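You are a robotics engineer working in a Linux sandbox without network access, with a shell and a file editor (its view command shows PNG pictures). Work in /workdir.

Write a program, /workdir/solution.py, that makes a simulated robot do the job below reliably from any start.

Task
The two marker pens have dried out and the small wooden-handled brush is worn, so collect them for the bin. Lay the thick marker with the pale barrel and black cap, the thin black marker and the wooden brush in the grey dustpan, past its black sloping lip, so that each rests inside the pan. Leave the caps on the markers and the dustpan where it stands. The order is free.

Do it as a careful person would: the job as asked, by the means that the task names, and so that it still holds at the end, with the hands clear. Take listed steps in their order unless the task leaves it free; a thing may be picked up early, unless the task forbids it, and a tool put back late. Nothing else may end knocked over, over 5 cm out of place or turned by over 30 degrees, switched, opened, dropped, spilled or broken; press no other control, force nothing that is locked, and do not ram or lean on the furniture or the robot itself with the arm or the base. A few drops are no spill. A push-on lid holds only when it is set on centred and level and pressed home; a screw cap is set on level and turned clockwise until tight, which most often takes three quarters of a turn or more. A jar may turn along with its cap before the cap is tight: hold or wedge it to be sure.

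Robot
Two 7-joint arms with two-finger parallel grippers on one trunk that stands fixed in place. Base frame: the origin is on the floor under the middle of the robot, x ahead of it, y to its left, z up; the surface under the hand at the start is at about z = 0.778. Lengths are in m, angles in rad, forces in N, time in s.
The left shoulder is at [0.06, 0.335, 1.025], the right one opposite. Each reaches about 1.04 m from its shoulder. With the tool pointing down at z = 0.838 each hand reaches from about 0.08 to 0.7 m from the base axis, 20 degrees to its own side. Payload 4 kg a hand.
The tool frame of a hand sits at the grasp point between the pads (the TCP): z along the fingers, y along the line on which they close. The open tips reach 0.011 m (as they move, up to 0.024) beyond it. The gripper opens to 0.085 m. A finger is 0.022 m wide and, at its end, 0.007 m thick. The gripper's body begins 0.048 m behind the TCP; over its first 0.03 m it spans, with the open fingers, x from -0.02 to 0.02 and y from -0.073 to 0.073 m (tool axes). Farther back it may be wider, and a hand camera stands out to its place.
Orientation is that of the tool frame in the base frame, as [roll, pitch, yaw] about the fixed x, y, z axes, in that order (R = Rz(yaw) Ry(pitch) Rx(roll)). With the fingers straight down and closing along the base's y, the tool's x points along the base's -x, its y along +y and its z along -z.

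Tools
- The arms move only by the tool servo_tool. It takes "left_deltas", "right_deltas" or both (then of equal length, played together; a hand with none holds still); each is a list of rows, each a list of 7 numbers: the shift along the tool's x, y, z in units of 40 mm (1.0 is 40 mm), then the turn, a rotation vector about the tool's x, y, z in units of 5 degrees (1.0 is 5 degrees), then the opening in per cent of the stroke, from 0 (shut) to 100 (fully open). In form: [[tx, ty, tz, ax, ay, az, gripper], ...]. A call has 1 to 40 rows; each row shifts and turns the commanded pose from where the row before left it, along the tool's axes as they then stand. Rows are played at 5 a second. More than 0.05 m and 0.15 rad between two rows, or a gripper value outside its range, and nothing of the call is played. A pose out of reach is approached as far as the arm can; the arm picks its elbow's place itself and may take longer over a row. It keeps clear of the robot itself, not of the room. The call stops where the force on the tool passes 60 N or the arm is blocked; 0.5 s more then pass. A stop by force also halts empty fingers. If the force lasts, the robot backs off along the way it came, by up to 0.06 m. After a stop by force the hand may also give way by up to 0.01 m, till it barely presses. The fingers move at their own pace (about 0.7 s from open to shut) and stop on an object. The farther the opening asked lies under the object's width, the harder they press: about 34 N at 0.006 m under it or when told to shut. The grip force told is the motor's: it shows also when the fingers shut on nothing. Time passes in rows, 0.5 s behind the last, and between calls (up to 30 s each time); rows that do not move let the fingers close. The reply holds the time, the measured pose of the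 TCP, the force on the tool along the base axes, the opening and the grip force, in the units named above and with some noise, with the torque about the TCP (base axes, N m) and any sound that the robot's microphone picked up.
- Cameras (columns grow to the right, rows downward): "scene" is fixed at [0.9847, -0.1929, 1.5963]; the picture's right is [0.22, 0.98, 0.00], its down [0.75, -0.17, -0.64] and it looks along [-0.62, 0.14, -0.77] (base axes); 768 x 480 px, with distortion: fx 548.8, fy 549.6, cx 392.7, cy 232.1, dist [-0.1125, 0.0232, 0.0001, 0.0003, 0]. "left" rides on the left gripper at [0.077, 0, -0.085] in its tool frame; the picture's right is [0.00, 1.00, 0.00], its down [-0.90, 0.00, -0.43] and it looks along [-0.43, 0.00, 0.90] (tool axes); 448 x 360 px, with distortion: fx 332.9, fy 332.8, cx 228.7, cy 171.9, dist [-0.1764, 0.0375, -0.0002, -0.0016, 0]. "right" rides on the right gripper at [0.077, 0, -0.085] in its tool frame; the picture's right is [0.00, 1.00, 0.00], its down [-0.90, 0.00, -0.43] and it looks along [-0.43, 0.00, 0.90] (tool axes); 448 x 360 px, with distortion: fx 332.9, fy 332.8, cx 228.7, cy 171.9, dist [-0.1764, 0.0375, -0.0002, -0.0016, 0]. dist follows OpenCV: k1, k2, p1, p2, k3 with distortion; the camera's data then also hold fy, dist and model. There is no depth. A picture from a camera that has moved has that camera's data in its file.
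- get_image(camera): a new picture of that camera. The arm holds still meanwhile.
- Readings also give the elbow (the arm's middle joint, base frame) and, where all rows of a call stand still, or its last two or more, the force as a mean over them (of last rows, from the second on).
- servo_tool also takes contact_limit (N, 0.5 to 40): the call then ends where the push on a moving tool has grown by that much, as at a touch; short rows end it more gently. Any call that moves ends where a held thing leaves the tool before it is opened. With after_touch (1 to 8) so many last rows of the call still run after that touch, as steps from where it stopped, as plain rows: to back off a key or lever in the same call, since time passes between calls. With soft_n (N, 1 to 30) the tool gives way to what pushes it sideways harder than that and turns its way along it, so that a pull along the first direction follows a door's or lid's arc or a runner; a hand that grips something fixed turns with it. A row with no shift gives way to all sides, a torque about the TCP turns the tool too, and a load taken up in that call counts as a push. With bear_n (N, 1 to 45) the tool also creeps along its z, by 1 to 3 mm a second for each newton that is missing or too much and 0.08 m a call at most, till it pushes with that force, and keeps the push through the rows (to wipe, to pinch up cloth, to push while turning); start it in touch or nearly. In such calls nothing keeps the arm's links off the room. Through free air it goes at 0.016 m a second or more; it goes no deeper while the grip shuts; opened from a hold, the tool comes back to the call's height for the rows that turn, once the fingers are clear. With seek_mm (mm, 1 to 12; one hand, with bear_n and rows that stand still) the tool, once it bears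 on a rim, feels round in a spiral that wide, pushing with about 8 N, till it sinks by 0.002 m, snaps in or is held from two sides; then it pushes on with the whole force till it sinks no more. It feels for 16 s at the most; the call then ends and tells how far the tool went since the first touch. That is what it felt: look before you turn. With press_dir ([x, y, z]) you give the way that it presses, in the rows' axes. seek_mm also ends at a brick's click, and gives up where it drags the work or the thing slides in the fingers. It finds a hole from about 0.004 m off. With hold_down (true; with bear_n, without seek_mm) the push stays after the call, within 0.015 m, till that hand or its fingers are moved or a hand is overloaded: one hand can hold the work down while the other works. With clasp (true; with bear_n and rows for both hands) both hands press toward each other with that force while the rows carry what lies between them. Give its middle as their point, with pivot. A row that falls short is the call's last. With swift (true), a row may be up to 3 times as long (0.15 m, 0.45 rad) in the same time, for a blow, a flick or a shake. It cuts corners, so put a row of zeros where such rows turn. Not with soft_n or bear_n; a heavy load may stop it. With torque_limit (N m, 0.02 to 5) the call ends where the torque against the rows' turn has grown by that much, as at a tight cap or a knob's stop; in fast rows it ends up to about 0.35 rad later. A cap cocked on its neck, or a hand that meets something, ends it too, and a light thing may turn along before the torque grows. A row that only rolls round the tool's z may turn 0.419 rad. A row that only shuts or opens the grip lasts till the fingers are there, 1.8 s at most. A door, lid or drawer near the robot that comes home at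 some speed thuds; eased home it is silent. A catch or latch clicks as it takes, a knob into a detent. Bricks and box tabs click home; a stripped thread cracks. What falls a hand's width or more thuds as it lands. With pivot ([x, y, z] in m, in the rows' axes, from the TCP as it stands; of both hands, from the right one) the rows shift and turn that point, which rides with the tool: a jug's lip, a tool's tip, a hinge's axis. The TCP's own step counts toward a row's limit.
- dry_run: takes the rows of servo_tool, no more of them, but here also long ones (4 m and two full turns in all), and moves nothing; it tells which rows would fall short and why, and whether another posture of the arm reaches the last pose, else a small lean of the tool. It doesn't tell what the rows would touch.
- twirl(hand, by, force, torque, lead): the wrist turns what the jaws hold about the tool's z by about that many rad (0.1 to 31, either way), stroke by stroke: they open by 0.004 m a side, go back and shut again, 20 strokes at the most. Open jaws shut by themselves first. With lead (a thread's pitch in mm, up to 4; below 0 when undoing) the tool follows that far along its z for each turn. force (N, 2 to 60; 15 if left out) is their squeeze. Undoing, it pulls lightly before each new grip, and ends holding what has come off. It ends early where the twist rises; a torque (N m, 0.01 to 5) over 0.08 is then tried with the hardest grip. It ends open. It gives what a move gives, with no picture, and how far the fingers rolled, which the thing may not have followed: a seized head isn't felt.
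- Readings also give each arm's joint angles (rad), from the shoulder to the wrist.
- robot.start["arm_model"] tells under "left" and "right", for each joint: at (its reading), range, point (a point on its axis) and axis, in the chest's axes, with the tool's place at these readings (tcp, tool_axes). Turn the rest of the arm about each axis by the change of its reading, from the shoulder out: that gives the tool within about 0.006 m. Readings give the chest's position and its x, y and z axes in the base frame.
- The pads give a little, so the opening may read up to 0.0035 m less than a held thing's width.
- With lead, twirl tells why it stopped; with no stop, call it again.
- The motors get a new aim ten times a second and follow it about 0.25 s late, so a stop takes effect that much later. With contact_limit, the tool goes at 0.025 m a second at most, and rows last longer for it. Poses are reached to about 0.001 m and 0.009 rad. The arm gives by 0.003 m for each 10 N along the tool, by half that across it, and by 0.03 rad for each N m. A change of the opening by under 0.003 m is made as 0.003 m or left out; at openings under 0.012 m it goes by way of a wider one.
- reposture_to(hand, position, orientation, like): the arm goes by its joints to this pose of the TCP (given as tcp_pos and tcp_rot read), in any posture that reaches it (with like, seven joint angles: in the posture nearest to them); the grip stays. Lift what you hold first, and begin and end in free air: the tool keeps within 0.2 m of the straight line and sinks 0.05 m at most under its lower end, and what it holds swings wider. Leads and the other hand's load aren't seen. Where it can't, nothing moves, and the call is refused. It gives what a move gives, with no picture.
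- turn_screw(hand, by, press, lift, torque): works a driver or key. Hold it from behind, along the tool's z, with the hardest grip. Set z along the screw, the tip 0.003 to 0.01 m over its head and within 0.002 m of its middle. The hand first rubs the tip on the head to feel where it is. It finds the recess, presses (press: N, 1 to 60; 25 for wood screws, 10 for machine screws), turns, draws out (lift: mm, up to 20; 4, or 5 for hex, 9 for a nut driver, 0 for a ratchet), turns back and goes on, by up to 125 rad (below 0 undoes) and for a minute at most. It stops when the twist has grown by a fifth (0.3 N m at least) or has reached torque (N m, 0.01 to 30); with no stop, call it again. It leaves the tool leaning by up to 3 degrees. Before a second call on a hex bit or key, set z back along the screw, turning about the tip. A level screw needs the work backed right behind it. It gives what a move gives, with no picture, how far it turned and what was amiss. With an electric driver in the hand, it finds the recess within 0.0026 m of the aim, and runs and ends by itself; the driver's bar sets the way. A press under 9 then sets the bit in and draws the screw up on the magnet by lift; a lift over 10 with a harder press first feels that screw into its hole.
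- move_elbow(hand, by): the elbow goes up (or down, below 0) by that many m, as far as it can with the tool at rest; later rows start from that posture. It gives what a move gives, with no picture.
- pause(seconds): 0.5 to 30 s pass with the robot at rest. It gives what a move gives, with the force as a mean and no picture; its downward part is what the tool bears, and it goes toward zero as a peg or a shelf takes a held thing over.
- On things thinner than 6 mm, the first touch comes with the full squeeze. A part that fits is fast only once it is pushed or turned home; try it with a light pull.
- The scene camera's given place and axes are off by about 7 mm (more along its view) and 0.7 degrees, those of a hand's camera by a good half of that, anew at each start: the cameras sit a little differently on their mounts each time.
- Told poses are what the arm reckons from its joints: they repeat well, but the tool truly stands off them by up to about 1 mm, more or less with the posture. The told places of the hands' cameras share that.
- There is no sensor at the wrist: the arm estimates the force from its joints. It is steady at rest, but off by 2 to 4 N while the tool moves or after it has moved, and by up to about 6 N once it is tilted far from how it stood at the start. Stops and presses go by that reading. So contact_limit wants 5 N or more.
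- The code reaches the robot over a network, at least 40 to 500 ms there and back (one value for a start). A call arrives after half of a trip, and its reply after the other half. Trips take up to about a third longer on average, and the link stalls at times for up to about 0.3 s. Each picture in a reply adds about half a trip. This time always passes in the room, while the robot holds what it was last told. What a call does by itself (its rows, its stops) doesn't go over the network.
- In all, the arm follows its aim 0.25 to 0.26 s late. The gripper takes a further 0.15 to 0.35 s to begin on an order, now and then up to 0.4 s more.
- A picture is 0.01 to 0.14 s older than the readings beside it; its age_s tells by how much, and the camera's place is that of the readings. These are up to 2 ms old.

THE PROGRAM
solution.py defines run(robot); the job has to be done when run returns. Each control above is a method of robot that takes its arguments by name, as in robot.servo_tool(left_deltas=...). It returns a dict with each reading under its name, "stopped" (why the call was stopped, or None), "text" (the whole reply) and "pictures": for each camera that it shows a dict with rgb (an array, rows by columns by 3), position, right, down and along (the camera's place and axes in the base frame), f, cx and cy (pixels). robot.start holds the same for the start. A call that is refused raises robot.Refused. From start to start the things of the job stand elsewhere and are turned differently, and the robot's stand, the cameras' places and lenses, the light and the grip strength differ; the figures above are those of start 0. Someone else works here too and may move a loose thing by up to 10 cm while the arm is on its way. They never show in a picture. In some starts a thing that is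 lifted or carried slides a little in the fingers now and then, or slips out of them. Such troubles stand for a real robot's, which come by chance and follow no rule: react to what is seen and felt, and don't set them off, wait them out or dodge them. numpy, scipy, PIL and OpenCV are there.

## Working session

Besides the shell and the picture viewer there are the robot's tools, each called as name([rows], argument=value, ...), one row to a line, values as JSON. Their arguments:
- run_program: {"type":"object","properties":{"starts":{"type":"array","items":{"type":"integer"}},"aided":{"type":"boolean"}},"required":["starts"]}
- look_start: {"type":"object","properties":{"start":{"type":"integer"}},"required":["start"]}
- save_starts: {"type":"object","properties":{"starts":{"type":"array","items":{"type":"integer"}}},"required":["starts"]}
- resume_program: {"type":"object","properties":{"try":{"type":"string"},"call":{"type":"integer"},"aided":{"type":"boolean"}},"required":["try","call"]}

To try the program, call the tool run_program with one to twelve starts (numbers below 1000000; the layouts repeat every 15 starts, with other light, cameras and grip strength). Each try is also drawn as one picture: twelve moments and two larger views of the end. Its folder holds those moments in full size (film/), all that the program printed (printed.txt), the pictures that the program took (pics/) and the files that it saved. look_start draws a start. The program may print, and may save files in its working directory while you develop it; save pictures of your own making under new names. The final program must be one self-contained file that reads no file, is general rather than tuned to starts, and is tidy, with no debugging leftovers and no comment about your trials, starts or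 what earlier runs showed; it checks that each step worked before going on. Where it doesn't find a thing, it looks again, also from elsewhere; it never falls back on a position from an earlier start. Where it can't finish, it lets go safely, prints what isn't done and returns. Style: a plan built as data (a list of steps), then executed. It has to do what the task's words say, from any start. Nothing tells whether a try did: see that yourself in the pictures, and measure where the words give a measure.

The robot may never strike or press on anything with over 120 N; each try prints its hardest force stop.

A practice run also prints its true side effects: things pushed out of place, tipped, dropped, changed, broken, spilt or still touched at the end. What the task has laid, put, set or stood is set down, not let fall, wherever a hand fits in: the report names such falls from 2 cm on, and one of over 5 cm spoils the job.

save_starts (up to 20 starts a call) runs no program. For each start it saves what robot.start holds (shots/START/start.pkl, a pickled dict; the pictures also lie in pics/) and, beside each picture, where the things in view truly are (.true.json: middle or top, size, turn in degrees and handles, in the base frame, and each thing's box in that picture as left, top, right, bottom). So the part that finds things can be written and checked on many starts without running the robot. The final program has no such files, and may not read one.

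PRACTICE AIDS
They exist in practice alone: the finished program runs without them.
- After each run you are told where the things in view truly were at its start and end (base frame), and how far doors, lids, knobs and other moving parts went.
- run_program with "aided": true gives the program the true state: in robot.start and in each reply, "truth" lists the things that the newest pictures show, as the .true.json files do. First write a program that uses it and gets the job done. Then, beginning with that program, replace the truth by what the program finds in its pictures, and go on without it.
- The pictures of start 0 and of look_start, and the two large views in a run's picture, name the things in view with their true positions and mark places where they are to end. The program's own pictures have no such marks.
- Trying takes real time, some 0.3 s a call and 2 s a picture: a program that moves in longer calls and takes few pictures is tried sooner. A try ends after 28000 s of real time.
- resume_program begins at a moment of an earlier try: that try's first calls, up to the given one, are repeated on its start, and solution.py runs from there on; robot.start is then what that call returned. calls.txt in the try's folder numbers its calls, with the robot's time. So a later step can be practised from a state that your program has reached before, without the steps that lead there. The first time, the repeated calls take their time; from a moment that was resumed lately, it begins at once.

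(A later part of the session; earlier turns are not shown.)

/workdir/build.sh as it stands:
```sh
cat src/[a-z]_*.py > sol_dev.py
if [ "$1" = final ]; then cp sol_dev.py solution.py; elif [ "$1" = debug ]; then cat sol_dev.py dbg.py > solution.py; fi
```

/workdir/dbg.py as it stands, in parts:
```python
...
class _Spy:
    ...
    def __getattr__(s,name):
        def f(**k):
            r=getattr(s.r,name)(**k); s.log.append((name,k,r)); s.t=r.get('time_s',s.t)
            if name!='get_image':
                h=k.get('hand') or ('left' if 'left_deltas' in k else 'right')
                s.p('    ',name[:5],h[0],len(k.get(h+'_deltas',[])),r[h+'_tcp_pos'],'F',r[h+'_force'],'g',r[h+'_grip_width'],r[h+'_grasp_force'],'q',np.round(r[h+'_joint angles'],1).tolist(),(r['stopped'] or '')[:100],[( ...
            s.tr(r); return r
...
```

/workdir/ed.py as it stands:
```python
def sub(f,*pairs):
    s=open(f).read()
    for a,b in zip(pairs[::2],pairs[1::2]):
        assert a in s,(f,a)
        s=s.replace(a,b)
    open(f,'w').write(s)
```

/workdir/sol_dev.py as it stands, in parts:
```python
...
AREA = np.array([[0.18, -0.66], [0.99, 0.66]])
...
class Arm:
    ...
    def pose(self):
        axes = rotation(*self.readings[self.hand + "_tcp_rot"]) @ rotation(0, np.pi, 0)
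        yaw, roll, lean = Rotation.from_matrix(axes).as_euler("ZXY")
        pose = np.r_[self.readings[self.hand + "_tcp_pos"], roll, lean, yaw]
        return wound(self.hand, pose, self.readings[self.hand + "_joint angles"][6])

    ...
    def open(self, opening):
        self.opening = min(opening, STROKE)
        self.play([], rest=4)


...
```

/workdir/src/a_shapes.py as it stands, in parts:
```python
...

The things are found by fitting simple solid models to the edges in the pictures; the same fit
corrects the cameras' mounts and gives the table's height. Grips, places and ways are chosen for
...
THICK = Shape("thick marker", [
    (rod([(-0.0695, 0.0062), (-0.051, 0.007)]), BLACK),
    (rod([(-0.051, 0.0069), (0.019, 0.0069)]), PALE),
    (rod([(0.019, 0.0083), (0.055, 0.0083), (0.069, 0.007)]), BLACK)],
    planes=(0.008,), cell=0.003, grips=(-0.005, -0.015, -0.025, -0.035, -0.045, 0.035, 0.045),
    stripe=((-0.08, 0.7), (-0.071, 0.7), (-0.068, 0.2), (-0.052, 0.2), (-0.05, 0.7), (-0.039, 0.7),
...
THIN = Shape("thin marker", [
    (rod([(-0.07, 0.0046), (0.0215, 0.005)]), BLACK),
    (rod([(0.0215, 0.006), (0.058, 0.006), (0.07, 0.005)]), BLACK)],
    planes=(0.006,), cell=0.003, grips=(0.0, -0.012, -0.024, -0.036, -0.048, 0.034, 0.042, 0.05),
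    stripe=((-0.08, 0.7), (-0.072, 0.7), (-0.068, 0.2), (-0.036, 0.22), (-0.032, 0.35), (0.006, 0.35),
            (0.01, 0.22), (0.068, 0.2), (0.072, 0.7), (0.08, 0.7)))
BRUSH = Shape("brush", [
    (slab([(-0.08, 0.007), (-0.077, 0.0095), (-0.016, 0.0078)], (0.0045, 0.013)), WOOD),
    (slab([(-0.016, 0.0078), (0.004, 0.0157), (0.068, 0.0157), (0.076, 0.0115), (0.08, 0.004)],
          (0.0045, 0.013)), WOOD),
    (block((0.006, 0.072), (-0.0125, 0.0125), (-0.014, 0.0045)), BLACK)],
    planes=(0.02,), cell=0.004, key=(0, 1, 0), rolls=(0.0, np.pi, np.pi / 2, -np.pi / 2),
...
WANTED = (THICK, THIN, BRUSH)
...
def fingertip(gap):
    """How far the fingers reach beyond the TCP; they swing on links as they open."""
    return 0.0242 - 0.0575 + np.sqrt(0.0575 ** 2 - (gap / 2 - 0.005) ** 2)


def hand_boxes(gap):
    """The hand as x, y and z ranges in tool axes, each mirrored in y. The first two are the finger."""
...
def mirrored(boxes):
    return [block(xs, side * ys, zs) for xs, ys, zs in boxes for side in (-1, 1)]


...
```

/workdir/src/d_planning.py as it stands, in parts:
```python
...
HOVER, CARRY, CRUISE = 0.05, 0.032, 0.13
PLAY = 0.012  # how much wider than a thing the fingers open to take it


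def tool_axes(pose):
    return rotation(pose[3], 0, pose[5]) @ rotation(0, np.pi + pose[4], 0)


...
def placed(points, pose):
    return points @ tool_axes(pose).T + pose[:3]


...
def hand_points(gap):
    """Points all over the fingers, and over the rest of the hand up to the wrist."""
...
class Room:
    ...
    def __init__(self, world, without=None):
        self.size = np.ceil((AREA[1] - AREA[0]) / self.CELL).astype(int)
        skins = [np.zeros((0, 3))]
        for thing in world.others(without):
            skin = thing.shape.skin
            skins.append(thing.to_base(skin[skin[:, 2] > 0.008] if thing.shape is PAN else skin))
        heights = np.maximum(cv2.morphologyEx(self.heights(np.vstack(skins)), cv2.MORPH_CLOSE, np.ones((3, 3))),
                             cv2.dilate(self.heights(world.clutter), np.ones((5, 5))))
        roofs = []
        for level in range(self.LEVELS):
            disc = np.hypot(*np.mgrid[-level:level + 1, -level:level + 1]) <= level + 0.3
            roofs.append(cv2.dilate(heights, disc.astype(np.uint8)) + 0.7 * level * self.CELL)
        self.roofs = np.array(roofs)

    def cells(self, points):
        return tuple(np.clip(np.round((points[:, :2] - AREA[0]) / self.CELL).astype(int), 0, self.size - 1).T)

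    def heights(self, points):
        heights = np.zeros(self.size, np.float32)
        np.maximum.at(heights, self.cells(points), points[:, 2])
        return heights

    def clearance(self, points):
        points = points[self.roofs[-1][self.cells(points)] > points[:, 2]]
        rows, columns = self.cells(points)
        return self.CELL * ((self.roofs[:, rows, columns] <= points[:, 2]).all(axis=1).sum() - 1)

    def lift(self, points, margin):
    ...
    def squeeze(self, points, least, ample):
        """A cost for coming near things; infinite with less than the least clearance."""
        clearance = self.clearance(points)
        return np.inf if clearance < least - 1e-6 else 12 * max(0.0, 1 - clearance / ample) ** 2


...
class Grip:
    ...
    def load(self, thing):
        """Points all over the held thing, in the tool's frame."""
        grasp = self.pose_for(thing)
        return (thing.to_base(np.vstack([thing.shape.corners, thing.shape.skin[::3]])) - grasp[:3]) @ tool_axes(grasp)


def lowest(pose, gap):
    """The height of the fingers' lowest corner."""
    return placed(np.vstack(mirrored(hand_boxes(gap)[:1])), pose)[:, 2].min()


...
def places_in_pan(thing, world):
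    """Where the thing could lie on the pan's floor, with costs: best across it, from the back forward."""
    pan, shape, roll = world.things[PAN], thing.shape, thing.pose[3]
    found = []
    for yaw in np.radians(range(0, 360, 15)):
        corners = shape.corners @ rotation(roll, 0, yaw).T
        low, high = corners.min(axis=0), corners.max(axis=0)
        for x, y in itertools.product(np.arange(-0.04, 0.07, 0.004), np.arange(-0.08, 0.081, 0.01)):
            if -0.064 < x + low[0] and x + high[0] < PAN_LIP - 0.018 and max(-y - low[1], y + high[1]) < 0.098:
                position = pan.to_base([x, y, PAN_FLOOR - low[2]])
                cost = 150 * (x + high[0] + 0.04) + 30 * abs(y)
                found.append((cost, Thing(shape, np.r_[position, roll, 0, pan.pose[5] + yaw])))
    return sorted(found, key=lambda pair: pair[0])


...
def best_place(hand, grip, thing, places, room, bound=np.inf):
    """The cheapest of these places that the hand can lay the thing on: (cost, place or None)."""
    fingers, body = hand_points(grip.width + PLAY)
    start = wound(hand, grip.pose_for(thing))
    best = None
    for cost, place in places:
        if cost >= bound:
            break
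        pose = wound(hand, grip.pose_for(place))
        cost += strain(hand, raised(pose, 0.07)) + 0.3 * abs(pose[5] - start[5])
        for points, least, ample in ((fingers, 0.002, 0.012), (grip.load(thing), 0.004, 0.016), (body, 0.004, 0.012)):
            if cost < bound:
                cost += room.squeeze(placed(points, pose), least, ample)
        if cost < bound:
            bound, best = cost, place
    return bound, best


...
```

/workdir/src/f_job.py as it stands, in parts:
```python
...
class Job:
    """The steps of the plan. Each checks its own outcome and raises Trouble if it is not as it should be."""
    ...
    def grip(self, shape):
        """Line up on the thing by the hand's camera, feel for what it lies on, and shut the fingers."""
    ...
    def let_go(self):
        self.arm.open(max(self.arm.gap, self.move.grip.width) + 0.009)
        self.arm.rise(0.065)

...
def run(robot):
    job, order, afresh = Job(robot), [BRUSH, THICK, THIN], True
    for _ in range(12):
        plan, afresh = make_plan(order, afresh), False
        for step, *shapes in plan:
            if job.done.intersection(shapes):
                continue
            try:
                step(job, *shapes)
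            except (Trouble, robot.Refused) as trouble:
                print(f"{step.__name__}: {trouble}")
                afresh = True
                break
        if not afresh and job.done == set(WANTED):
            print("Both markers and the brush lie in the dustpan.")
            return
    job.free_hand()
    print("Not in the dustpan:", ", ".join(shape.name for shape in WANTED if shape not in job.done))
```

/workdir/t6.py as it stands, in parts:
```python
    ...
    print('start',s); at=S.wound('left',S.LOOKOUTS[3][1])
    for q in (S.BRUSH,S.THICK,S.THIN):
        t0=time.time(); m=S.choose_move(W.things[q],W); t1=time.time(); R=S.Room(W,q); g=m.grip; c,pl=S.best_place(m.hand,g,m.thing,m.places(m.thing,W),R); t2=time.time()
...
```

```bash
cd /workdir && python - <<'E'
from ed import sub
sub('src/d_planning.py',
'''PLAY = 0.012  # how much wider than a thing the fingers open to take it
''','''PLAY, RELEASE = 0.012, 0.008  # how much wider than a thing the fingers open to take it, and to leave it
LANES = {THICK: -0.017, THIN: 0.013, BRUSH: 0.055}  # where the things are to lie across the pan
''',
'''    def clearance(self, points):
        points = points[self.roofs[-1][self.cells(points)] > points[:, 2]]
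        rows, columns = self.cells(points)
        return self.CELL * ((self.roofs[:, rows, columns] <= points[:, 2]).all(axis=1).sum() - 1)
''','''    def clearance(self, points, ample=0.03):
        """The widest margin that the points keep, up to an ample one; below zero if they meet something."""
        cells, heights = self.cells(points), points[:, 2]
        for level in range(round(ample / self.CELL), -1, -1):
            under = self.roofs[level][cells] > heights
            if not under.any():
                return level * self.CELL
            cells, heights = cells[under], heights[under]
        return -self.CELL
''',
'self.roofs = np.array(roofs)','self.roofs = [roof.ravel() for roof in roofs]',
'''        return tuple(np.clip(np.round((points[:, :2] - AREA[0]) / self.CELL).astype(int), 0, self.size - 1).T)
''','''        indices = [((points[:, k] - AREA[0, k]) / self.CELL + 0.5).astype(int) for k in (0, 1)]
        return np.ravel_multi_index(indices, self.size, mode="clip")
''',
'np.maximum.at(heights, self','np.maximum.at(heights.reshape(-1), self',
'clearance = self.clearance(points)\n','clearance = self.clearance(points, ample)\n',
'''    return placed(np.vstack(mirrored(hand_boxes(gap)[:1])), pose)[:, 2].min()
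''','''    return pose[2] - abs(tool_axes(pose)[2]) @ [0.011, gap / 2 + 0.007, fingertip(gap)]
''',
'with costs: best across it, from the back forward.','with costs: best in its own lane.',
'''np.arange(-0.04, 0.07, 0.004), np.arange(-0.08, 0.081, 0.01)''','''np.arange(-0.032, 0.07, 0.003), np.arange(-0.075, 0.08, 0.015)''',
'PAN_LIP - 0.018 and','PAN_LIP - 0.011 and',
'cost = 150 * (x + high[0] + 0.04) + 30 * abs(y)','cost = 400 * (abs(x - LANES[shape]) + 0.04 * abs(np.cos(yaw))) + 30 * abs(y)',
'hand_points(grip.width + PLAY)\n    start','hand_points(grip.width + RELEASE)\n    needs = ((fingers, 0, 0.006), (grip.load(thing), 0.004, 0.012), (body, 0.004, 0.008))\n    start',
'((fingers, 0.002, 0.012), (grip.load(thing), 0.004, 0.016), (body, 0.004, 0.012)):','needs:',
)
sub('src/f_job.py','+ 0.009)','+ RELEASE)','job, order, afresh = Job(robot), [BRUSH, THICK, THIN], True','job, order, afresh = Job(robot), list(WANTED), True')
sub('t6.py','(S.BRUSH,S.THICK,S.THIN)','S.WANTED')
E
sh build.sh debug; python t6.py
```

```text
start 1
   thick left in_pan -0.005 [ 0.  0. -4.] [ 6. 20. 22.  6.] [-0.017  0.   ] -90.0 way 23 top 0.041 0 str 0.699 t 0.6 0.1 0.0
   thin  left in_pan 0.042 [ 0. 30. -4.] [ 2. 12.  4. 16.] [0.022 0.   ] 90.0 way 26 top 0.040 0 str 0.577 t 0.2 0.1 0.0
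   brush left in_pan 0.018 [ 0.  0. -4.] [30. 30.  4. 30.] [ 0.061 -0.015] -90.0 way 31 top 0.036 0 str 0.658 t 0.4 0.1 0.0
start 2
   thick left in_pan -0.005 [ 0.  0. -4.] [ 6. 22. 22.  6.] [-0.017 -0.   ] -90.0 way 24 top 0.038 0 str 0.626 t 0.3 0.1 0.0
   thin  left in_pan -0.048 [  0. -12.  -4.] [20. 12.  4. 28.] [0.019 0.   ] -90.0 way 27 top 0.041 0 str 0.720 t 0.2 0.1 0.0
   brush left in_pan 0.018 [180.  12.   0.] [18. 30.  2. 30.] [0.061 0.   ] -90.0 way 13 top 0.036 0 str 0.508 t 0.4 0.1 0.0
start 3
   thick left in_pan -0.005 [0. 6. 4.] [ 6. 20. 22.  6.] [-0.017  0.   ] 90.0 way 24 top 0.038 0 str 0.670 t 0.3 0.1 0.0
   thin  left in_pan -0.048 [ 0. -6. -8.] [22. 10.  4. 30.] [ 0.019 -0.015] -90.0 way 32 top 0.036 0 str 0.699 t 0.3 0.1 0.0
   brush left in_pan 0.018 [0. 0. 0.] [30. 28.  2. 30.] [0.061 0.   ] -90.0 way 11 top 0.036 0 str 0.636 t 0.3 0.1 0.0
start 4
   thick left in_pan -0.005 [ 0. -6.  0.] [ 6. 24. 20.  4.] [-0.017  0.   ] 90.0 way 25 top 0.065 9 str 0.690 t 0.3 0.1 0.4
   thin  left in_pan -0.048 [  0. -12.  -8.] [18. 16.  4. 18.] [0.022 0.   ] 90.0 way 32 top 0.067 8 str 0.688 t 0.3 0.1 0.3
   brush right in_pan 0.018 [0. 6. 0.] [30. 30.  0. 30.] [0.061 0.015] -90.0 way 23 top 0.065 10 str 0.459 t 1.6 0.1 0.7
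start 5
   thick left in_pan -0.005 [0. 0. 4.] [ 6. 24. 22.  6.] [-0.017  0.   ] 90.0 way 30 top 0.056 6 str 0.680 t 0.3 0.1 0.3
   thin  left in_pan -0.048 [ 0. -6. -8.] [22. 10.  4. 30.] [ 0.022 -0.   ] -90.0 way 36 top 0.067 9 str 0.680 t 0.3 0.1 0.4
   brush left in_pan 0.018 [180.  12.   0.] [30. 30.  0. 30.] [0.061 0.   ] -90.0 way 23 top 0.057 5 str 0.685 t 0.5 0.1 0.4
start 6
   thick left in_pan -0.005 [0. 0. 0.] [ 6. 24. 22.  6.] [-0.017  0.015] 90.0 way 25 top 0.040 0 str 0.695 t 0.3 0.1 0.0
   thin  left in_pan 0.042 [ 0. 30. -4.] [ 4. 12.  4. 14.] [0.022 0.   ] 90.0 way 26 top 0.040 0 str 0.563 t 0.2 0.1 0.0
   brush left in_pan 0.018 [0. 0. 0.] [30. 30.  0. 30.] [ 0.061 -0.   ] -90.0 way 20 top 0.036 0 str 0.643 t 0.4 0.1 0.0
start 8
   thick left in_pan -0.005 [0. 0. 0.] [ 6. 24. 20.  4.] [-0.017  0.   ] -90.0 way 36 top 0.054 5 str 0.678 t 0.3 0.1 0.3
   thin  left in_pan -0.048 [ 0. -6. -8.] [22. 10.  4. 30.] [ 0.019 -0.   ] -90.0 way 43 top 0.044 0 str 0.722 t 0.2 0.1 0.2
   brush left in_pan 0.018 [180.   0.   0.] [30. 30.  2. 30.] [0.061 0.   ] 90.0 way 19 top 0.045 0 str 0.640 t 0.4 0.1 0.1
start 10
   thick left in_pan -0.005 [0. 0. 0.] [ 6. 24. 22.  4.] [-0.017 -0.   ] 90.0 way 27 top 0.043 0 str 0.694 t 0.3 0.1 0.1
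   thin  left in_pan 0.042 [ 0. 30. -4.] [ 6. 10.  6. 18.] [ 0.025 -0.   ] 90.0 way 26 top 0.051 3 str 0.502 t 0.2 0.1 0.1
   brush left in_pan 0.018 [180.  12.   0.] [30. 30. -2. 30.] [0.061 0.015] -90.0 way 15 top 0.043 0 str 0.634 t 0.8 0.1 0.0
start 14
   thick left in_pan -0.005 [ 0. -6.  0.] [ 6. 24. 20.  4.] [-0.017 -0.   ] 90.0 way 25 top 0.064 10 str 0.699 t 0.3 0.1 0.3
   thin  left in_pan -0.048 [ 0. -6. -8.] [22. 12.  4. 20.] [ 0.022 -0.   ] 90.0 way 29 top 0.065 9 str 0.717 t 0.3 0.1 0.1
   brush right in_pan 0.018 [ 0.  0. -4.] [30. 30.  4. 30.] [ 0.061 -0.015] -90.0 way 25 top 0.066 9 str 0.599 t 1.5 0.1 0.7
```

run_program(starts=[1,2,0], aided=true)

```text
start 1: the program ran to its end; ended at 37 s after 17 calls; force stops 0; side effects: none; picture: runs/006_start1/film.png
truly, at the start (base frame, m): thick marker middle [0.711, 0.055, 0.783], turned 1.0 degrees; dustpan top [0.439, -0.233, 0.78], turned 84.0 degrees; thin marker middle [0.719, 0.134, 0.78], turned -129.0 degrees; suede brush middle [0.473, 0.03, 0.789], turned 154.0 degrees; flask cap middle [0.732, 0.271, 0.98], turned -96.0 degrees; bottle cap middle [0.738, 0.175, 0.947], turned -96.0 degrees; mobile phone middle [0.566, 0.164, 0.78], turned -80.0 degrees; vacuum flask middle [0.732, 0.271, 0.872], turned -96.0 degrees; drinking bottle middle [0.738, 0.175, 0.861], turned -96.0 degrees; dustpan middle [0.435, -0.271, 0.807], turned 84.0 degrees; thin marker cap middle [0.68, 0.166, 0.782], turned -129.0 degrees; earbud case lid middle [0.663, 0.092, 0.793], turned to -0.0 degrees (shut 0.0, open 105.0); earbud case middle [0.663, 0.092, 0.782], turned -96.0 degrees; thick marker cap middle [0.71, 0.105, 0.784], turned 1.0 degrees; peanut middle [0.817, 0.147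, 0.782], turned -66.0 degrees; peanut middle [0.824, 0.208, 0.782], turned 43.0 degrees
truly, at the end (base frame, m): thick marker middle [0.711, 0.055, 0.783], turned 1.0 degrees; dustpan top [0.439, -0.233, 0.78], turned 84.0 degrees; thin marker middle [0.719, 0.134, 0.78], turned -129.0 degrees; suede brush middle [0.473, 0.03, 0.789], turned 154.0 degrees; earbud case lid middle [0.663, 0.092, 0.793], turned to -0.0 degrees (shut 0.0, open 105.0); thick marker cap middle [0.71, 0.105, 0.784], turned 1.0 degrees; earbud case middle [0.663, 0.092, 0.782], turned -96.0 degrees; drinking bottle middle [0.738, 0.175, 0.861], turned -96.0 degrees; thin marker cap middle [0.68, 0.166, 0.782], turned -129.0 degrees; peanut middle [0.817, 0.147, 0.782], turned -66.0 degrees; bottle cap middle [0.738, 0.175, 0.947], turned -96.0 degrees; peanut middle [0.838, 0.146, 0.782], turned -51.0 degrees; peanut middle [0.858, 0.127, 0.782], turned 30.0 degrees; single boot upper from beside the row middle [0.758, -0.121, 0.829]; peanut middle [0.828, 0.177, 0.782], turned -26.0 degrees; mobile phone middle [0.566, 0.164, 0.78], turned -80.0 degrees
truly, parts that move: earbud case lid turns from 0 (shut) to 105 (open) degrees: -0 at the start, -0 to -0 on the way, -0 at the end
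Traceback (most recent call last):
  File "solution.py", line 1341, in run
    try: _run(spy)
         ~~~~^^^^^
  File "solution.py", line 1267, in run
    step(job, *shapes)
    ~~~~^^^^^^^^^^^^^^
  File "solution.py", line 1322, in w
    def w(*a,**k): return f(g,*a,**k)
                          ~^^^^^^^^^^
  File "solution.py", line 1332, in step
    if g.__name__=='reach': m=j.move; spy.p('  move',m.hand,m.places.__name__,'along',m.grip.along,'w %.4f'%m.grip.width,np.degrees([m.grip.flip,m.grip.lean,m.grip.roll]),'clear',[Room(j.world,m.thing.shape).clearance(placed(p,m.grip.pose_for(m.thing))).round(3).item() for p in hand_points(m.grip.width+PLAY)])
                                                                                                                                                                                    ^^^^^^^^^^^^^^^^^^^^^^^^^^^^^^^^^^^^^^^^^^^^^^^^^^^^^^^^^^^^^^^^^^^^^^^^^^^^^^^
AttributeError: 'float' object has no attribute 'round'

start 2: the program ran to its end; ended at 36 s after 15 calls; force stops 0; side effects: none; picture: runs/006_start2/film.png
truly, at the start (base frame, m): thick marker middle [0.654, 0.114, 0.794], turned 5.0 degrees; dustpan top [0.37, -0.137, 0.791], turned 104.0 degrees; thin marker middle [0.655, 0.193, 0.792], turned -125.0 degrees; suede brush middle [0.456, 0.108, 0.8], turned -2.0 degrees; flask cap middle [0.658, 0.331, 0.991], turned -92.0 degrees; bottle cap middle [0.671, 0.236, 0.958], turned -92.0 degrees; vacuum flask middle [0.658, 0.331, 0.883], turned -92.0 degrees; drinking bottle middle [0.671, 0.236, 0.872], turned -92.0 degrees; mobile phone middle [0.501, 0.212, 0.791], turned -76.0 degrees; thin marker cap middle [0.614, 0.223, 0.793], turned -125.0 degrees; dustpan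 middle [0.379, -0.173, 0.818], turned 104.0 degrees; earbud case lid middle [0.603, 0.148, 0.804], turned to -0.0 degrees (shut 0.0, open 105.0); earbud case middle [0.603, 0.147, 0.793], turned -92.0 degrees; thick marker cap middle [0.649, 0.164, 0.795], turned 5.0 degrees; peanut middle [0.755, 0.275, 0.793], turned 47.0 degrees; peanut middle [0.753, 0.214, 0.793], turned -62.0 degrees
truly, at the end (base frame, m): thick marker middle [0.654, 0.114, 0.794], turned 5.0 degrees; dustpan top [0.37, -0.137, 0.791], turned 104.0 degrees; thin marker middle [0.655, 0.193, 0.792], turned -125.0 degrees; suede brush middle [0.456, 0.108, 0.8], turned -2.0 degrees; earbud case lid middle [0.603, 0.148, 0.804], turned to -0.0 degrees (shut 0.0, open 105.0); thick marker cap middle [0.649, 0.164, 0.795], turned 5.0 degrees; earbud case middle [0.603, 0.147, 0.793], turned -92.0 degrees; drinking bottle middle [0.671, 0.236, 0.872], turned -92.0 degrees; thin marker cap middle [0.614, 0.223, 0.793], turned -125.0 degrees; peanut middle [0.753, 0.214, 0.793], turned -62.0 degrees; bottle cap middle [0.671, 0.236, 0.958], turned -92.0 degrees; peanut middle [0.773, 0.215, 0.793], turned -47.0 degrees; peanut middle [0.795, 0.197, 0.793], turned 34.0 degrees; single boot upper from beside the row middle [0.714, -0.058, 0.84]; peanut middle [0.761, 0.244, 0.793], turned -21.0 degrees; mobile phone middle [0.501, 0.212, 0.791], turned -76.0 degrees
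truly, parts that move: earbud case lid turns from 0 (shut) to 105 (open) degrees: -0 at the start, -0 to -0 on the way, -0 at the end
Traceback (most recent call last):
  File "solution.py", line 1341, in run
    try: _run(spy)
         ~~~~^^^^^
  File "solution.py", line 1267, in run
    step(job, *shapes)
    ~~~~^^^^^^^^^^^^^^
  File "solution.py", line 1322, in w
    def w(*a,**k): return f(g,*a,**k)
                          ~^^^^^^^^^^
  File "solution.py", line 1332, in step
    if g.__name__=='reach': m=j.move; spy.p('  move',m.hand,m.places.__name__,'along',m.grip.along,'w %.4f'%m.grip.width,np.degrees([m.grip.flip,m.grip.lean,m.grip.roll]),'clear',[Room(j.world,m.thing.shape).clearance(placed(p,m.grip.pose_for(m.thing))).round(3).item() for p in hand_points(m.grip.width+PLAY)])
                                                                                                                                                                                    ^^^^^^^^^^^^^^^^^^^^^^^^^^^^^^^^^^^^^^^^^^^^^^^^^^^^^^^^^^^^^^^^^^^^^^^^^^^^^^^
AttributeError: 'float' object has no attribute 'round'

start 0: the program ran to its end; ended at 41 s after 17 calls; force stops 0; side effects: none; picture: runs/006_start0/film.png
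truly, at the start (base frame, m): thick marker middle [0.664, 0.07, 0.785], turned 2.0 degrees; dustpan top [0.437, -0.348, 0.783], turned 172.0 degrees; thin marker middle [0.67, 0.149, 0.783], turned -128.0 degrees; suede brush middle [0.399, 0.02, 0.792], turned -101.0 degrees; bottle cap middle [0.688, 0.19, 0.95], turned -95.0 degrees; dustpan middle [0.474, -0.354, 0.81], turned 172.0 degrees; mobile phone middle [0.517, 0.176, 0.783], turned -79.0 degrees; flask cap middle [0.681, 0.286, 0.982], turned -95.0 degrees; earbud case lid middle [0.615, 0.106, 0.796], turned to -0.0 degrees (shut 0.0, open 105.0); single boot upper from beside the row middle [0.714, -0.105, 0.831]; drinking bottle middle [0.688, 0.19, 0.864], turned -95.0 degrees; earbud case middle [0.615, 0.106, 0.784], turned -95.0 degrees; thin marker cap middle [0.631, 0.18, 0.785], turned -128.0 degrees; vacuum flask middle [0.681, 0.286, 0.875], turned -95.0 degrees; thick marker cap middle [0.662, 0.119, 0.787], turned 2.0 degrees; innermost boot upper from the row middle [0.778, -0.431, 0.822]
truly, at the end (base frame, m): thick marker middle [0.664, 0.07, 0.785], turned 2.0 degrees; dustpan top [0.437, -0.348, 0.783], turned 172.0 degrees; thin marker middle [0.67, 0.149, 0.783], turned -128.0 degrees; suede brush middle [0.399, 0.02, 0.792], turned -101.0 degrees; earbud case lid middle [0.615, 0.106, 0.796], turned to -0.0 degrees (shut 0.0, open 105.0); thick marker cap middle [0.662, 0.119, 0.787], turned 2.0 degrees; earbud case middle [0.615, 0.106, 0.784], turned -95.0 degrees; drinking bottle middle [0.688, 0.19, 0.864], turned -95.0 degrees; thin marker cap middle [0.631, 0.18, 0.785], turned -128.0 degrees; peanut middle [0.768, 0.164, 0.784], turned -65.0 degrees; bottle cap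 middle [0.688, 0.19, 0.95], turned -95.0 degrees; peanut middle [0.789, 0.164, 0.784], turned -50.0 degrees; single boot upper from beside the row middle [0.714, -0.105, 0.831]; peanut middle [0.81, 0.145, 0.784], turned 31.0 degrees; peanut middle [0.779, 0.194, 0.784], turned -24.0 degrees; mobile phone middle [0.517, 0.176, 0.783], turned -79.0 degrees
truly, parts that move: earbud case lid turns from 0 (shut) to 105 (open) degrees: -0 at the start, -0 to -0 on the way, -0 at the end
Traceback (most recent call last):
  File "solution.py", line 1341, in run
    try: _run(spy)
         ~~~~^^^^^
  File "solution.py", line 1267, in run
    step(job, *shapes)
    ~~~~^^^^^^^^^^^^^^
  File "solution.py", line 1322, in w
    def w(*a,**k): return f(g,*a,**k)
                          ~^^^^^^^^^^
  File "solution.py", line 1332, in step
    if g.__name__=='reach': m=j.move; spy.p('  move',m.hand,m.places.__name__,'along',m.grip.along,'w %.4f'%m.grip.width,np.degrees([m.grip.flip,m.grip.lean,m.grip.roll]),'clear',[Room(j.world,m.thing.shape).clearance(placed(p,m.grip.pose_for(m.thing))).round(3).item() for p in hand_points(m.grip.width+PLAY)])
                                                                                                                                                                                    ^^^^^^^^^^^^^^^^^^^^^^^^^^^^^^^^^^^^^^^^^^^^^^^^^^^^^^^^^^^^^^^^^^^^^^^^^^^^^^^
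AttributeError: 'float' object has no attribute 'round'
```

```bash
cd /workdir && sed -i 's/\.round(3)\.item()/*1000/' dbg.py && sh build.sh debug && cat runs/006_start1/ev.txt; grep -h "found\|look" runs/006_start[02]/ev.txt
```

```text
   0.0 FREE_HAND call 1
   2.9      servo l 11 [0.4696, 0.3001, 1.1604] F [-0.1, -1.3, -0.8] g 0.0851 0.0 q [-0.4, 0.2, -0.6, 1.3, 0.2, 1.6, 2.5]  [("left joints allow a turn about the tool's z of", [1.222, -5.76])]
   2.9 SURVEY call 2
   4.3      servo l 3 [0.4708, 0.2992, 1.16] F [0.2, -1.0, -0.5] g 0.0851 0.0 q [-0.4, 0.2, -0.6, 1.3, 0.2, 1.6, 2.5]  [("left joints allow a turn about the tool's z of", [1.222, -5.76])]
   6.6      servo r 6 [0.3997, -0.2198, 1.1398] F [-0.4, -0.7, -0.4] g 0.0851 0.1 q [-0.4, 0.4, -0.9, 1.3, 0.1, 1.8, 2.4]  [("right joints allow a turn about the tool's z of", [5.76, -1.222])]
  10.4      servo l 12 [0.4396, 0.1205, 1.1192] F [0.4, 0.1, -0.6] g 0.0851 0.2 q [0.0, 0.5, -0.7, 1.1, 0.2, 1.7, 2.3]  [("left joints allow a turn about the tool's z of", [1.222, -5.76])]
  14.7      servo l 16 [0.5903, 0.1297, 1.0902] F [-0.4, -0.3, -0.5] g 0.0851 0.1 q [0.2, 0.7, -0.4, 0.8, 0.2, 1.7, 1.3]  [("left joints allow a turn about the tool's z of", [1.92, -4.712])]
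  14.7   found dustp/e3.3 bottl/e0.7 flask/e0.8 phone/e1.1 earbu/e0.6 thick/e1.9 thin /e3.4 brush/e1.7 table 0.7740 0.775
  14.7 REACH thick marker call 11
  27.9      servo r 23 [0.2702, -0.6011, 1.1507] F [-0.6, -1.1, 0.3] g 0.0851 0.1 q [-1.1, 0.1, -0.3, 1.4, 0.0, 1.6, 2.1]  [("right joints allow a turn about the tool's z of", [5.061, -0.873])]
  30.4      servo l 4 [0.5903, 0.1296, 1.0903] F [-1.5, 0.3, -0.5] g 0.0259 0.0 q [0.2, 0.7, -0.4, 0.8, 0.2, 1.7, 1.3]  [("left joints allow a turn about the tool's z of", [1.92, -4.712])]
  33.1      servo l 9 [0.6702, 0.0788, 0.9819] F [-0.7, 0.2, -0.2] g 0.0259 0.0 q [0.3, 0.9, -0.3, 0.6, 0.3, 1.6, 1.1]  [("left joints allow a turn about the tool's z of", [2.094, -4.363])]
  33.1    look scene #14 dustp 0.85/1.0/e3.4 bottl 0.83/1.0/e2.1 flask 0.74/0.7/e2.6 phone 1.00/1.0/e0.9 earbu 1.00/1.0/e1.1 thick 0.79/1.0/e2.2 thin  0.95/1.0/e3.6 brush 0.98/1.0/e2.1 cpu 0.1
  36.0      servo l 9 [0.7088, 0.0528, 0.8491] F [0.7, -0.7, -0.4] g 0.0259 0.0 q [0.3, 1.1, -0.3, 0.6, 0.3, 1.4, 1.0]  [("left joints allow a turn about the tool's z of", [2.094, -4.363])]
  36.0    look scene #16 dustp 0.85/1.0/e3.5 bottl 0.80/0.8/e1.4 flask 0.73/0.7/e1.9 brush 0.98/1.0/e2.1 cpu 0.4
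  36.0    look left #17 earbu 0.70/0.4/e1.0 thick 0.74/1.0/e3.8 thin  0.78/0.5/e3.7 cpu 0.1
  36.0 Traceback (most recent call last):
  File "solution.py", line 1341, in run
    try: _run(spy)
         ~~~~^^^^^
  File "solution.py", line 1267, in run
    step(job, *shapes)
    ~~~~^^^^^^^^^^^^^^
  File "solution.py", line 1322, in w
    def w(*a,**k): return f(g,*a,**k)
                          ~^^^^^^^^^^
  File "solution.py", line 1332, in step
    if g.__name__=='reach': m=j.move; spy.p('  move',m.hand,m.places.__name__,'along',m.grip.along,'w %.4f'%m.grip.width,np.degrees([m.grip.flip,m.grip.lean,m.grip.roll]),'clear',[Room(j.world,m.thing.shape).clearance(placed(p,m.grip.pose_for(m.thing))).round(3).item() for p in hand_points(m.grip.width+PLAY)])
                                                                                                                                                                                    ^^^^^^^^^^^^^^^^^^^^^^^^^^^^^^^^^^^^^^^^^^^^^^^^^^^^^^^^^^^^^^^^^^^^^^^^^^^^^^^
AttributeError: 'float' object has no attribute 'round'

  36.0 END cpu 9
  15.3   found dustp/e2.5 bottl/e0.4 flask/e1.3 phone/e1.3 earbu/e0.9 thick/e2.7 thin /e3.5 brush/e1.3 table 0.7776 0.778
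  36.5    look scene #14 dustp 0.87/1.0/e2.6 bottl 0.75/1.0/e1.4 flask 0.64/0.8/e1.2 phone 1.00/1.0/e1.3 earbu 0.94/1.0/e1.1 thick 0.95/1.0/e1.5 thin  0.94/1.0/e3.1 cpu 0.1
  40.3    look scene #16 dustp 0.88/1.0/e3.1 bottl 0.75/1.0/e1.0 flask 0.65/0.8/e0.9 thin  0.95/1.0/e3.4 brush 0.96/0.7/e1.2 cpu 0.4
  40.3    look right #17 earbu 0.97/1.0/e0.7 thick 0.86/1.0/e2.1 thin  0.90/0.6/e3.1 cpu 0.1
  15.0   found dustp/e3.6 bottl/e0.8 flask/e0.9 phone/e1.1 earbu/e0.4 thick/e2.1 thin /e2.6 brush/e1.3 table 0.7850 0.786
  34.6    look scene #14 dustp 0.76/1.0/e2.1 bottl 0.91/1.0/e3.0 flask 0.61/0.8/e3.3 thin  0.82/0.8/e2.2 brush 1.00/0.6/e1.0 cpu 0.4
  34.6    look left #15 earbu 0.84/0.4/e2.1 thick 0.72/1.0/e2.4 thin  0.82/0.5/e3.0 cpu 0.1
```

run_program(starts=[1,0], aided=true)

```text
start 1: the program ran to its end; ended at 1062 s after 452 calls; force stops 0; side effects: none; picture: runs/007_start1/film.png
truly, at the start (base frame, m): thick marker middle [0.711, 0.055, 0.783], turned 1.0 degrees; dustpan top [0.439, -0.233, 0.78], turned 84.0 degrees; thin marker middle [0.719, 0.134, 0.78], turned -129.0 degrees; suede brush middle [0.473, 0.03, 0.789], turned 154.0 degrees; flask cap middle [0.732, 0.271, 0.98], turned -96.0 degrees; bottle cap middle [0.738, 0.175, 0.947], turned -96.0 degrees; mobile phone middle [0.566, 0.164, 0.78], turned -80.0 degrees; vacuum flask middle [0.732, 0.271, 0.872], turned -96.0 degrees; drinking bottle middle [0.738, 0.175, 0.861], turned -96.0 degrees; dustpan middle [0.435, -0.271, 0.807], turned 84.0 degrees; thin marker cap middle [0.68, 0.166, 0.782], turned -129.0 degrees; earbud case lid middle [0.663, 0.092, 0.793], turned to -0.0 degrees (shut 0.0, open 105.0); earbud case middle [0.663, 0.092, 0.782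], turned -96.0 degrees; thick marker cap middle [0.71, 0.105, 0.784], turned 1.0 degrees; peanut middle [0.817, 0.147, 0.782], turned -66.0 degrees; peanut middle [0.824, 0.208, 0.782], turned 43.0 degrees
truly, at the end (base frame, m): thick marker middle [0.402, 0.162, 0.783], turned 149.0 degrees; dustpan top [0.439, -0.233, 0.78], turned 84.0 degrees; thin marker middle [0.719, 0.134, 0.78], turned -129.0 degrees; suede brush middle [0.473, 0.03, 0.789], turned 154.0 degrees; flask cap middle [0.732, 0.271, 0.98], turned -96.0 degrees; bottle cap middle [0.738, 0.175, 0.947], turned -96.0 degrees; top boot upper from the left pile of two middle [0.458, -0.652, 0.85]; bottom boot upper from the left pile of two middle [0.459, -0.652, 0.841]; vacuum flask middle [0.732, 0.271, 0.872], turned -96.0 degrees; leather offcut middle [0.323, -0.769, 0.776], turned -106.0 degrees; mobile phone middle [0.566, 0.164, 0.78], turned -80.0 degrees; leather offcut middle [0.376, -0.756, 0.776], turned -106.0 degrees; drinking bottle middle [0.738, 0.175, 0.861], turned -96.0 degrees; thick marker cap middle [0.377, 0.12, 0.784], turned 149.0 degrees; top boot upper from the right pile of two middle [0.466, -0.85, 0.851]
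truly, parts that move: earbud case lid turns from 0 (shut) to 105 (open) degrees: -0 at the start, -0 to -0 on the way, -0 at the end
carry: the dustpan is not seen where it was
carry: the dustpan is not seen where it was
carry: the dustpan is not seen where it was
carry: the dustpan is not seen where it was
carry: the dustpan is not seen where it was
carry: the dustpan is not seen where it was
carry: the dustpan is not seen where it was
carry: the dustpan is not seen where it was
carry: the dustpan is not seen where it was
carry: the dustpan is not seen where it was
carry: the dustpan is not seen where it was
carry: the dustpan is not seen where it was
Not in the dustpan: thick marker, thin marker, brush

start 0: the program ran to its end; ended at 1042 s after 441 calls; force stops 0; side effects: none; picture: runs/007_start0/film.png
truly, at the start (base frame, m): thick marker middle [0.664, 0.07, 0.785], turned 2.0 degrees; dustpan top [0.437, -0.348, 0.783], turned 172.0 degrees; thin marker middle [0.67, 0.149, 0.783], turned -128.0 degrees; suede brush middle [0.399, 0.02, 0.792], turned -101.0 degrees; bottle cap middle [0.688, 0.19, 0.95], turned -95.0 degrees; dustpan middle [0.474, -0.354, 0.81], turned 172.0 degrees; mobile phone middle [0.517, 0.176, 0.783], turned -79.0 degrees; flask cap middle [0.681, 0.286, 0.982], turned -95.0 degrees; earbud case lid middle [0.615, 0.106, 0.796], turned to -0.0 degrees (shut 0.0, open 105.0); single boot upper from beside the row middle [0.714, -0.105, 0.831]; drinking bottle middle [0.688, 0.19, 0.864], turned -95.0 degrees; earbud case middle [0.615, 0.106, 0.784], turned -95.0 degrees; thin marker cap middle [0.631, 0.18, 0.785], turned -128.0 degrees; vacuum flask middle [0.681, 0.286, 0.875], turned -95.0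 degrees; thick marker cap middle [0.662, 0.119, 0.787], turned 2.0 degrees; innermost boot upper from the row middle [0.778, -0.431, 0.822]
truly, at the end (base frame, m): thick marker middle [0.446, -0.14, 0.785], turned 89.0 degrees; dustpan top [0.437, -0.348, 0.783], turned 172.0 degrees; thin marker middle [0.67, 0.149, 0.783], turned -128.0 degrees; suede brush middle [0.399, 0.02, 0.792], turned -101.0 degrees; thick marker cap middle [0.396, -0.14, 0.787], turned 89.0 degrees; dustpan middle [0.474, -0.354, 0.81], turned 172.0 degrees
truly, parts that move: earbud case lid turns from 0 (shut) to 105 (open) degrees: -0 at the start, -0 to -0 on the way, -0 at the end
carry: the dustpan is not seen where it was
carry: the dustpan is not seen where it was
grip: the thick marker is not seen where it was
grip: the thick marker is not seen where it was
carry: the dustpan is not seen where it was
carry: the dustpan is not seen where it was
carry: the dustpan is not seen where it was
carry: the dustpan is not seen where it was
carry: the dustpan is not seen where it was
carry: the dustpan is not seen where it was
carry: the dustpan is not seen where it was
carry: the dustpan is not seen where it was
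Not in the dustpan: thick marker, thin marker, brush
```

```bash
cd /workdir && sed -i "s/and 'mean' not in q/and 'allow' not in q and 'mean' not in q/" dbg.py && cat > ev.sh <<'E'
sed -e 's/\[("[a-z]* joints allow[^)]*)\]//' -e 's/ F \[[^]]*\]//' runs/$1/ev.txt
E
sh ev.sh 007_start1 | sed -n 18,62p | cut -c1-190
cat > mp.py <<'E'
from dev import *; import sys
L=pickle.load(open(f'runs/{sys.argv[1]}/log.pkl','rb')); ims=[]
for k in map(int,sys.argv[2:]):
    p=list(L[k][2]['pictures'].values())[0]['rgb'][:,:,::-1]
    if p.shape[1]>448: p=np.pad(cv2.resize(p,(448,280),interpolation=cv2.INTER_AREA),((40,40),(0,0),(0,0)))
    p=p.copy(); cv2.putText(p,str(k),(5,20),0,.7,(0,0,255),2); ims.append(p)
while len(ims)%3: ims.append(ims[0]*0)
cv2.imwrite('v/a.png',np.vstack([np.hstack(ims[i:i+3]) for i in range(0,len(ims),3)]))
E
sh ev.sh 007_start0 | grep -B6 "TROUBLE grip" | cut -c1-190
```

```text
  35.2 GRIP thick marker call 18
  38.0      servo l 4 [0.708, 0.0553, 0.8237] g 0.0259 0.1 q [0.3, 1.1, -0.3, 0.7, 0.3, 1.3, 1.0]  
  38.0    look left #19 thick 0.66/1.0/e3.5 thin  0.67/0.4/e4.4 cpu 0.1
  39.5      servo l 2 [0.7094, 0.0568, 0.8228] g 0.0259 0.1 q [0.3, 1.1, -0.3, 0.7, 0.3, 1.3, 1.0]  
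  44.0      servo l 21 [0.7093, 0.0567, 0.7994] g 0.0259 0.3 q [0.3, 1.2, -0.2, 0.7, 0.3, 1.2, 1.0] stopped in row 19 (left hand): the force on the tool changed by as much as was asked; the 
  45.1      servo l 2 [0.7093, 0.0568, 0.8006] g 0.0259 0.0 q [0.3, 1.2, -0.2, 0.7, 0.3, 1.2, 1.0]  
  47.0      servo l 4 [0.7094, 0.0568, 0.8006] g 0.0141 31.7 q [0.3, 1.2, -0.2, 0.7, 0.3, 1.2, 1.0]  
  47.0       held [-3. -0. 18.] pitch -1 height 8
  47.0   table (np.float64(0.774309376192063), 0.0007)
  47.0 LIFT thick marker call 24
  49.1      servo l 7 [0.7095, 0.0568, 0.8327] g 0.0141 31.5 q [0.3, 1.1, -0.2, 0.7, 0.3, 1.3, 1.0]  
  49.1       held [-3. -1. 18.] pitch -1 height 40
  49.1 CARRY thick marker call 25
  52.6      servo l 13 [0.5637, -0.1033, 0.8355] g 0.0141 32.0 q [0.5, 1.0, -0.4, 1.0, 0.4, 1.2, 1.5]  
  52.6       held [-3. -1. 19.] pitch -1 height 42
  52.6    look scene #26 dustp 0.85/0.9/e3.0 bottl 0.83/1.0/e2.3 flask 0.73/0.7/e1.9 phone 1.00/1.0/e1.1 earbu 0.98/1.0/e1.2 thin  0.94/1.0/e3.5 cpu 0.1
  55.9      servo l 11 [0.4306, -0.2496, 0.8359] g 0.0141 32.1 q [0.8, 1.1, -0.6, 0.8, 0.5, 1.3, 2.1]  
  55.9       held [-4. -0. 18.] pitch -0 height 43
  55.9    look scene #28 dustp 0.95/0.7/e3.2 bottl 0.83/1.0/e2.3 flask 0.74/0.7/e2.2 phone 1.00/1.0/e1.1 earbu 0.99/1.0/e1.0 thin  0.94/1.0/e3.3 brush 0.98/1.0/e1.9 cpu 0.1
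  55.9    look left #29 cpu 0.1
  55.9   TROUBLE carry the dustpan is not seen where it was
  55.9 FREE_HAND call 30
  55.9 CARRY thick marker call 30
  60.0      servo l 12 [0.4625, -0.1867, 0.8353] g 0.0141 31.6 q [0.8, 1.0, -0.4, 1.0, 0.4, 1.1, 1.1]  
  60.0       held [-3. -0. 18.] pitch -1 height 42
  60.0    look scene #31 dustp 0.90/0.8/e3.0 bottl 0.83/1.0/e2.2 flask 0.74/0.7/e2.3 phone 1.00/1.0/e1.0 earbu 0.99/1.0/e1.0 thin  0.94/1.0/e3.3 brush 0.98/1.0/e1.8 cpu 0.1
  63.8      servo l 13 [0.4967, -0.1185, 0.8338] g 0.0141 31.5 q [0.8, 0.9, -0.1, 1.1, 0.1, 1.1, 0.1]  
  63.8       held [-2. -1. 18.] pitch -0 height 41
  63.8    look scene #33 dustp 0.82/0.9/e2.8 bottl 0.83/1.0/e2.3 flask 0.75/0.7/e2.3 phone 1.00/1.0/e1.0 earbu 1.00/1.0/e1.0 thin  0.94/1.0/e3.3 brush 0.98/1.0/e1.8 cpu 0.1
  67.3      servo l 12 [0.5249, -0.0616, 0.8323] g 0.0141 31.2 q [0.8, 0.9, 0.1, 1.1, -0.1, 1.2, -0.7]  
  67.3       held [-3. -0. 18.] pitch -1 height 39
  67.3    look scene #35 dustp 0.85/1.0/e3.6 bottl 0.83/1.0/e1.7 flask 0.75/0.7/e2.1 phone 1.00/1.0/e0.9 earbu 1.00/1.0/e1.3 thin  0.94/1.0/e4.0 cpu 0.1
  67.3    look left #36 brush 0.92/0.5/e2.4 cpu 0.1
  73.7      servo l 39 [0.5249, -0.0618, 0.8008] g 0.0141 31.4 q [0.8, 1.0, 0.1, 1.1, -0.1, 1.1, -0.7] stopped in row 25 (left hand): the force on the tool changed by as much as was asked; t
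  73.7       held [-3. -1. 18.] pitch -1 height 8
  75.6      servo l 4 [0.5249, -0.0619, 0.8009] g 0.0224 0.1 q [0.8, 1.0, 0.1, 1.1, -0.1, 1.1, -0.7]  
  78.0      servo l 8 [0.5244, -0.0619, 0.8664] g 0.0224 0.0 q [0.8, 0.9, 0.1, 1.0, -0.1, 1.3, -0.7]  
  85.1      servo l 32 [0.4676, 0.3006, 1.1588] g 0.0224 0.0 q [-0.2, 0.2, -0.3, 1.3, 0.1, 1.6, 2.6]  
  85.1 SURVEY call 41
  86.5      servo l 3 [0.4702, 0.3003, 1.1605] g 0.0224 0.0 q [-0.1, 0.2, -0.3, 1.3, 0.1, 1.6, 2.5]  
  88.8      servo l 4 [0.4702, 0.3003, 1.1604] g 0.0851 0.0 q [-0.1, 0.2, -0.3, 1.3, 0.1, 1.6, 2.5]  
  94.5      servo r 23 [0.3999, -0.2199, 1.1404] g 0.0851 0.1 q [-0.3, 0.3, -0.9, 1.3, 0.1, 1.8, 2.5]  
  98.4      servo l 12 [0.4398, 0.1201, 1.1194] g 0.0851 0.1 q [0.2, 0.4, -0.5, 1.1, 0.1, 1.7, 2.4]  
 102.7      servo l 16 [0.59, 0.1291, 1.0897] g 0.0851 0.0 q [0.3, 0.7, -0.2, 0.8, 0.1, 1.7, 1.3]  
 102.7   found dustp/e3.3 bottl/e0.1 flask/e0.6 phone/e1.0 earbu/e0.4 thick/e2.7 thin /e3.4 brush/e1.7 table 0.7742 0.775
 208.6    look scene #94 dustp 0.88/1.0/e4.2 bottl 0.79/1.0/e0.6 flask 0.63/0.8/e1.0 phone 1.00/1.0/e1.1 earbu 0.97/1.0/e1.4 thick 0.93/0.5/e1.2 thin  0.93/1.0/e3.5 brush 0.98/1.0/e2.6 cpu 0
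 208.6    look right #95 thick 0.75/1.0/e1.7 cpu 0.1
 208.6   move right places_in_pan along -0.005 w 0.0133 [180.   0.   0.] clear [30.0, 30.0]
 208.6 GRIP thick marker call 96
 211.0      servo r 4 [0.4035, -0.1427, 0.8266] g 0.0256 0.0 q [0.0, 0.6, -0.7, 2.0, 0.6, 0.7, 1.6]  
 211.0    look right #97 cpu 0.3
 211.0   TROUBLE grip the thick marker is not seen where it was
--
 256.3    look scene #114 dustp 0.88/1.0/e4.0 bottl 0.79/1.0/e0.8 flask 0.64/0.8/e1.1 phone 1.00/1.0/e1.0 earbu 0.97/1.0/e1.3 thick 0.93/0.5/e1.1 thin  0.93/1.0/e3.4 brush 0.99/1.0/e2.5 cpu 
 256.3    look right #115 thick 0.76/1.0/e1.8 cpu 0.2
 256.3   move right places_in_pan along -0.005 w 0.0133 [180.   0.   0.] clear [30.0, 30.0]
 256.3 GRIP thick marker call 116
 258.8      servo r 4 [0.4043, -0.1429, 0.8258] g 0.0253 0.0 q [0.0, 0.6, -0.7, 2.0, 0.6, 0.7, 1.5]  
 258.8    look right #117 cpu 0.3
 258.8   TROUBLE grip the thick marker is not seen where it was
```

```bash
cd /workdir && python mp.py 007_start1 17 19 29 28 36 26 && cp v/a.png v/b.png && python mp.py 007_start0 95 97 117 && python -c "
import cv2,numpy as np
cv2.imwrite('v/a.png',np.vstack([cv2.imread('v/b.png'),cv2.imread('v/a.png')]))"
```

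```text
(no output)
```

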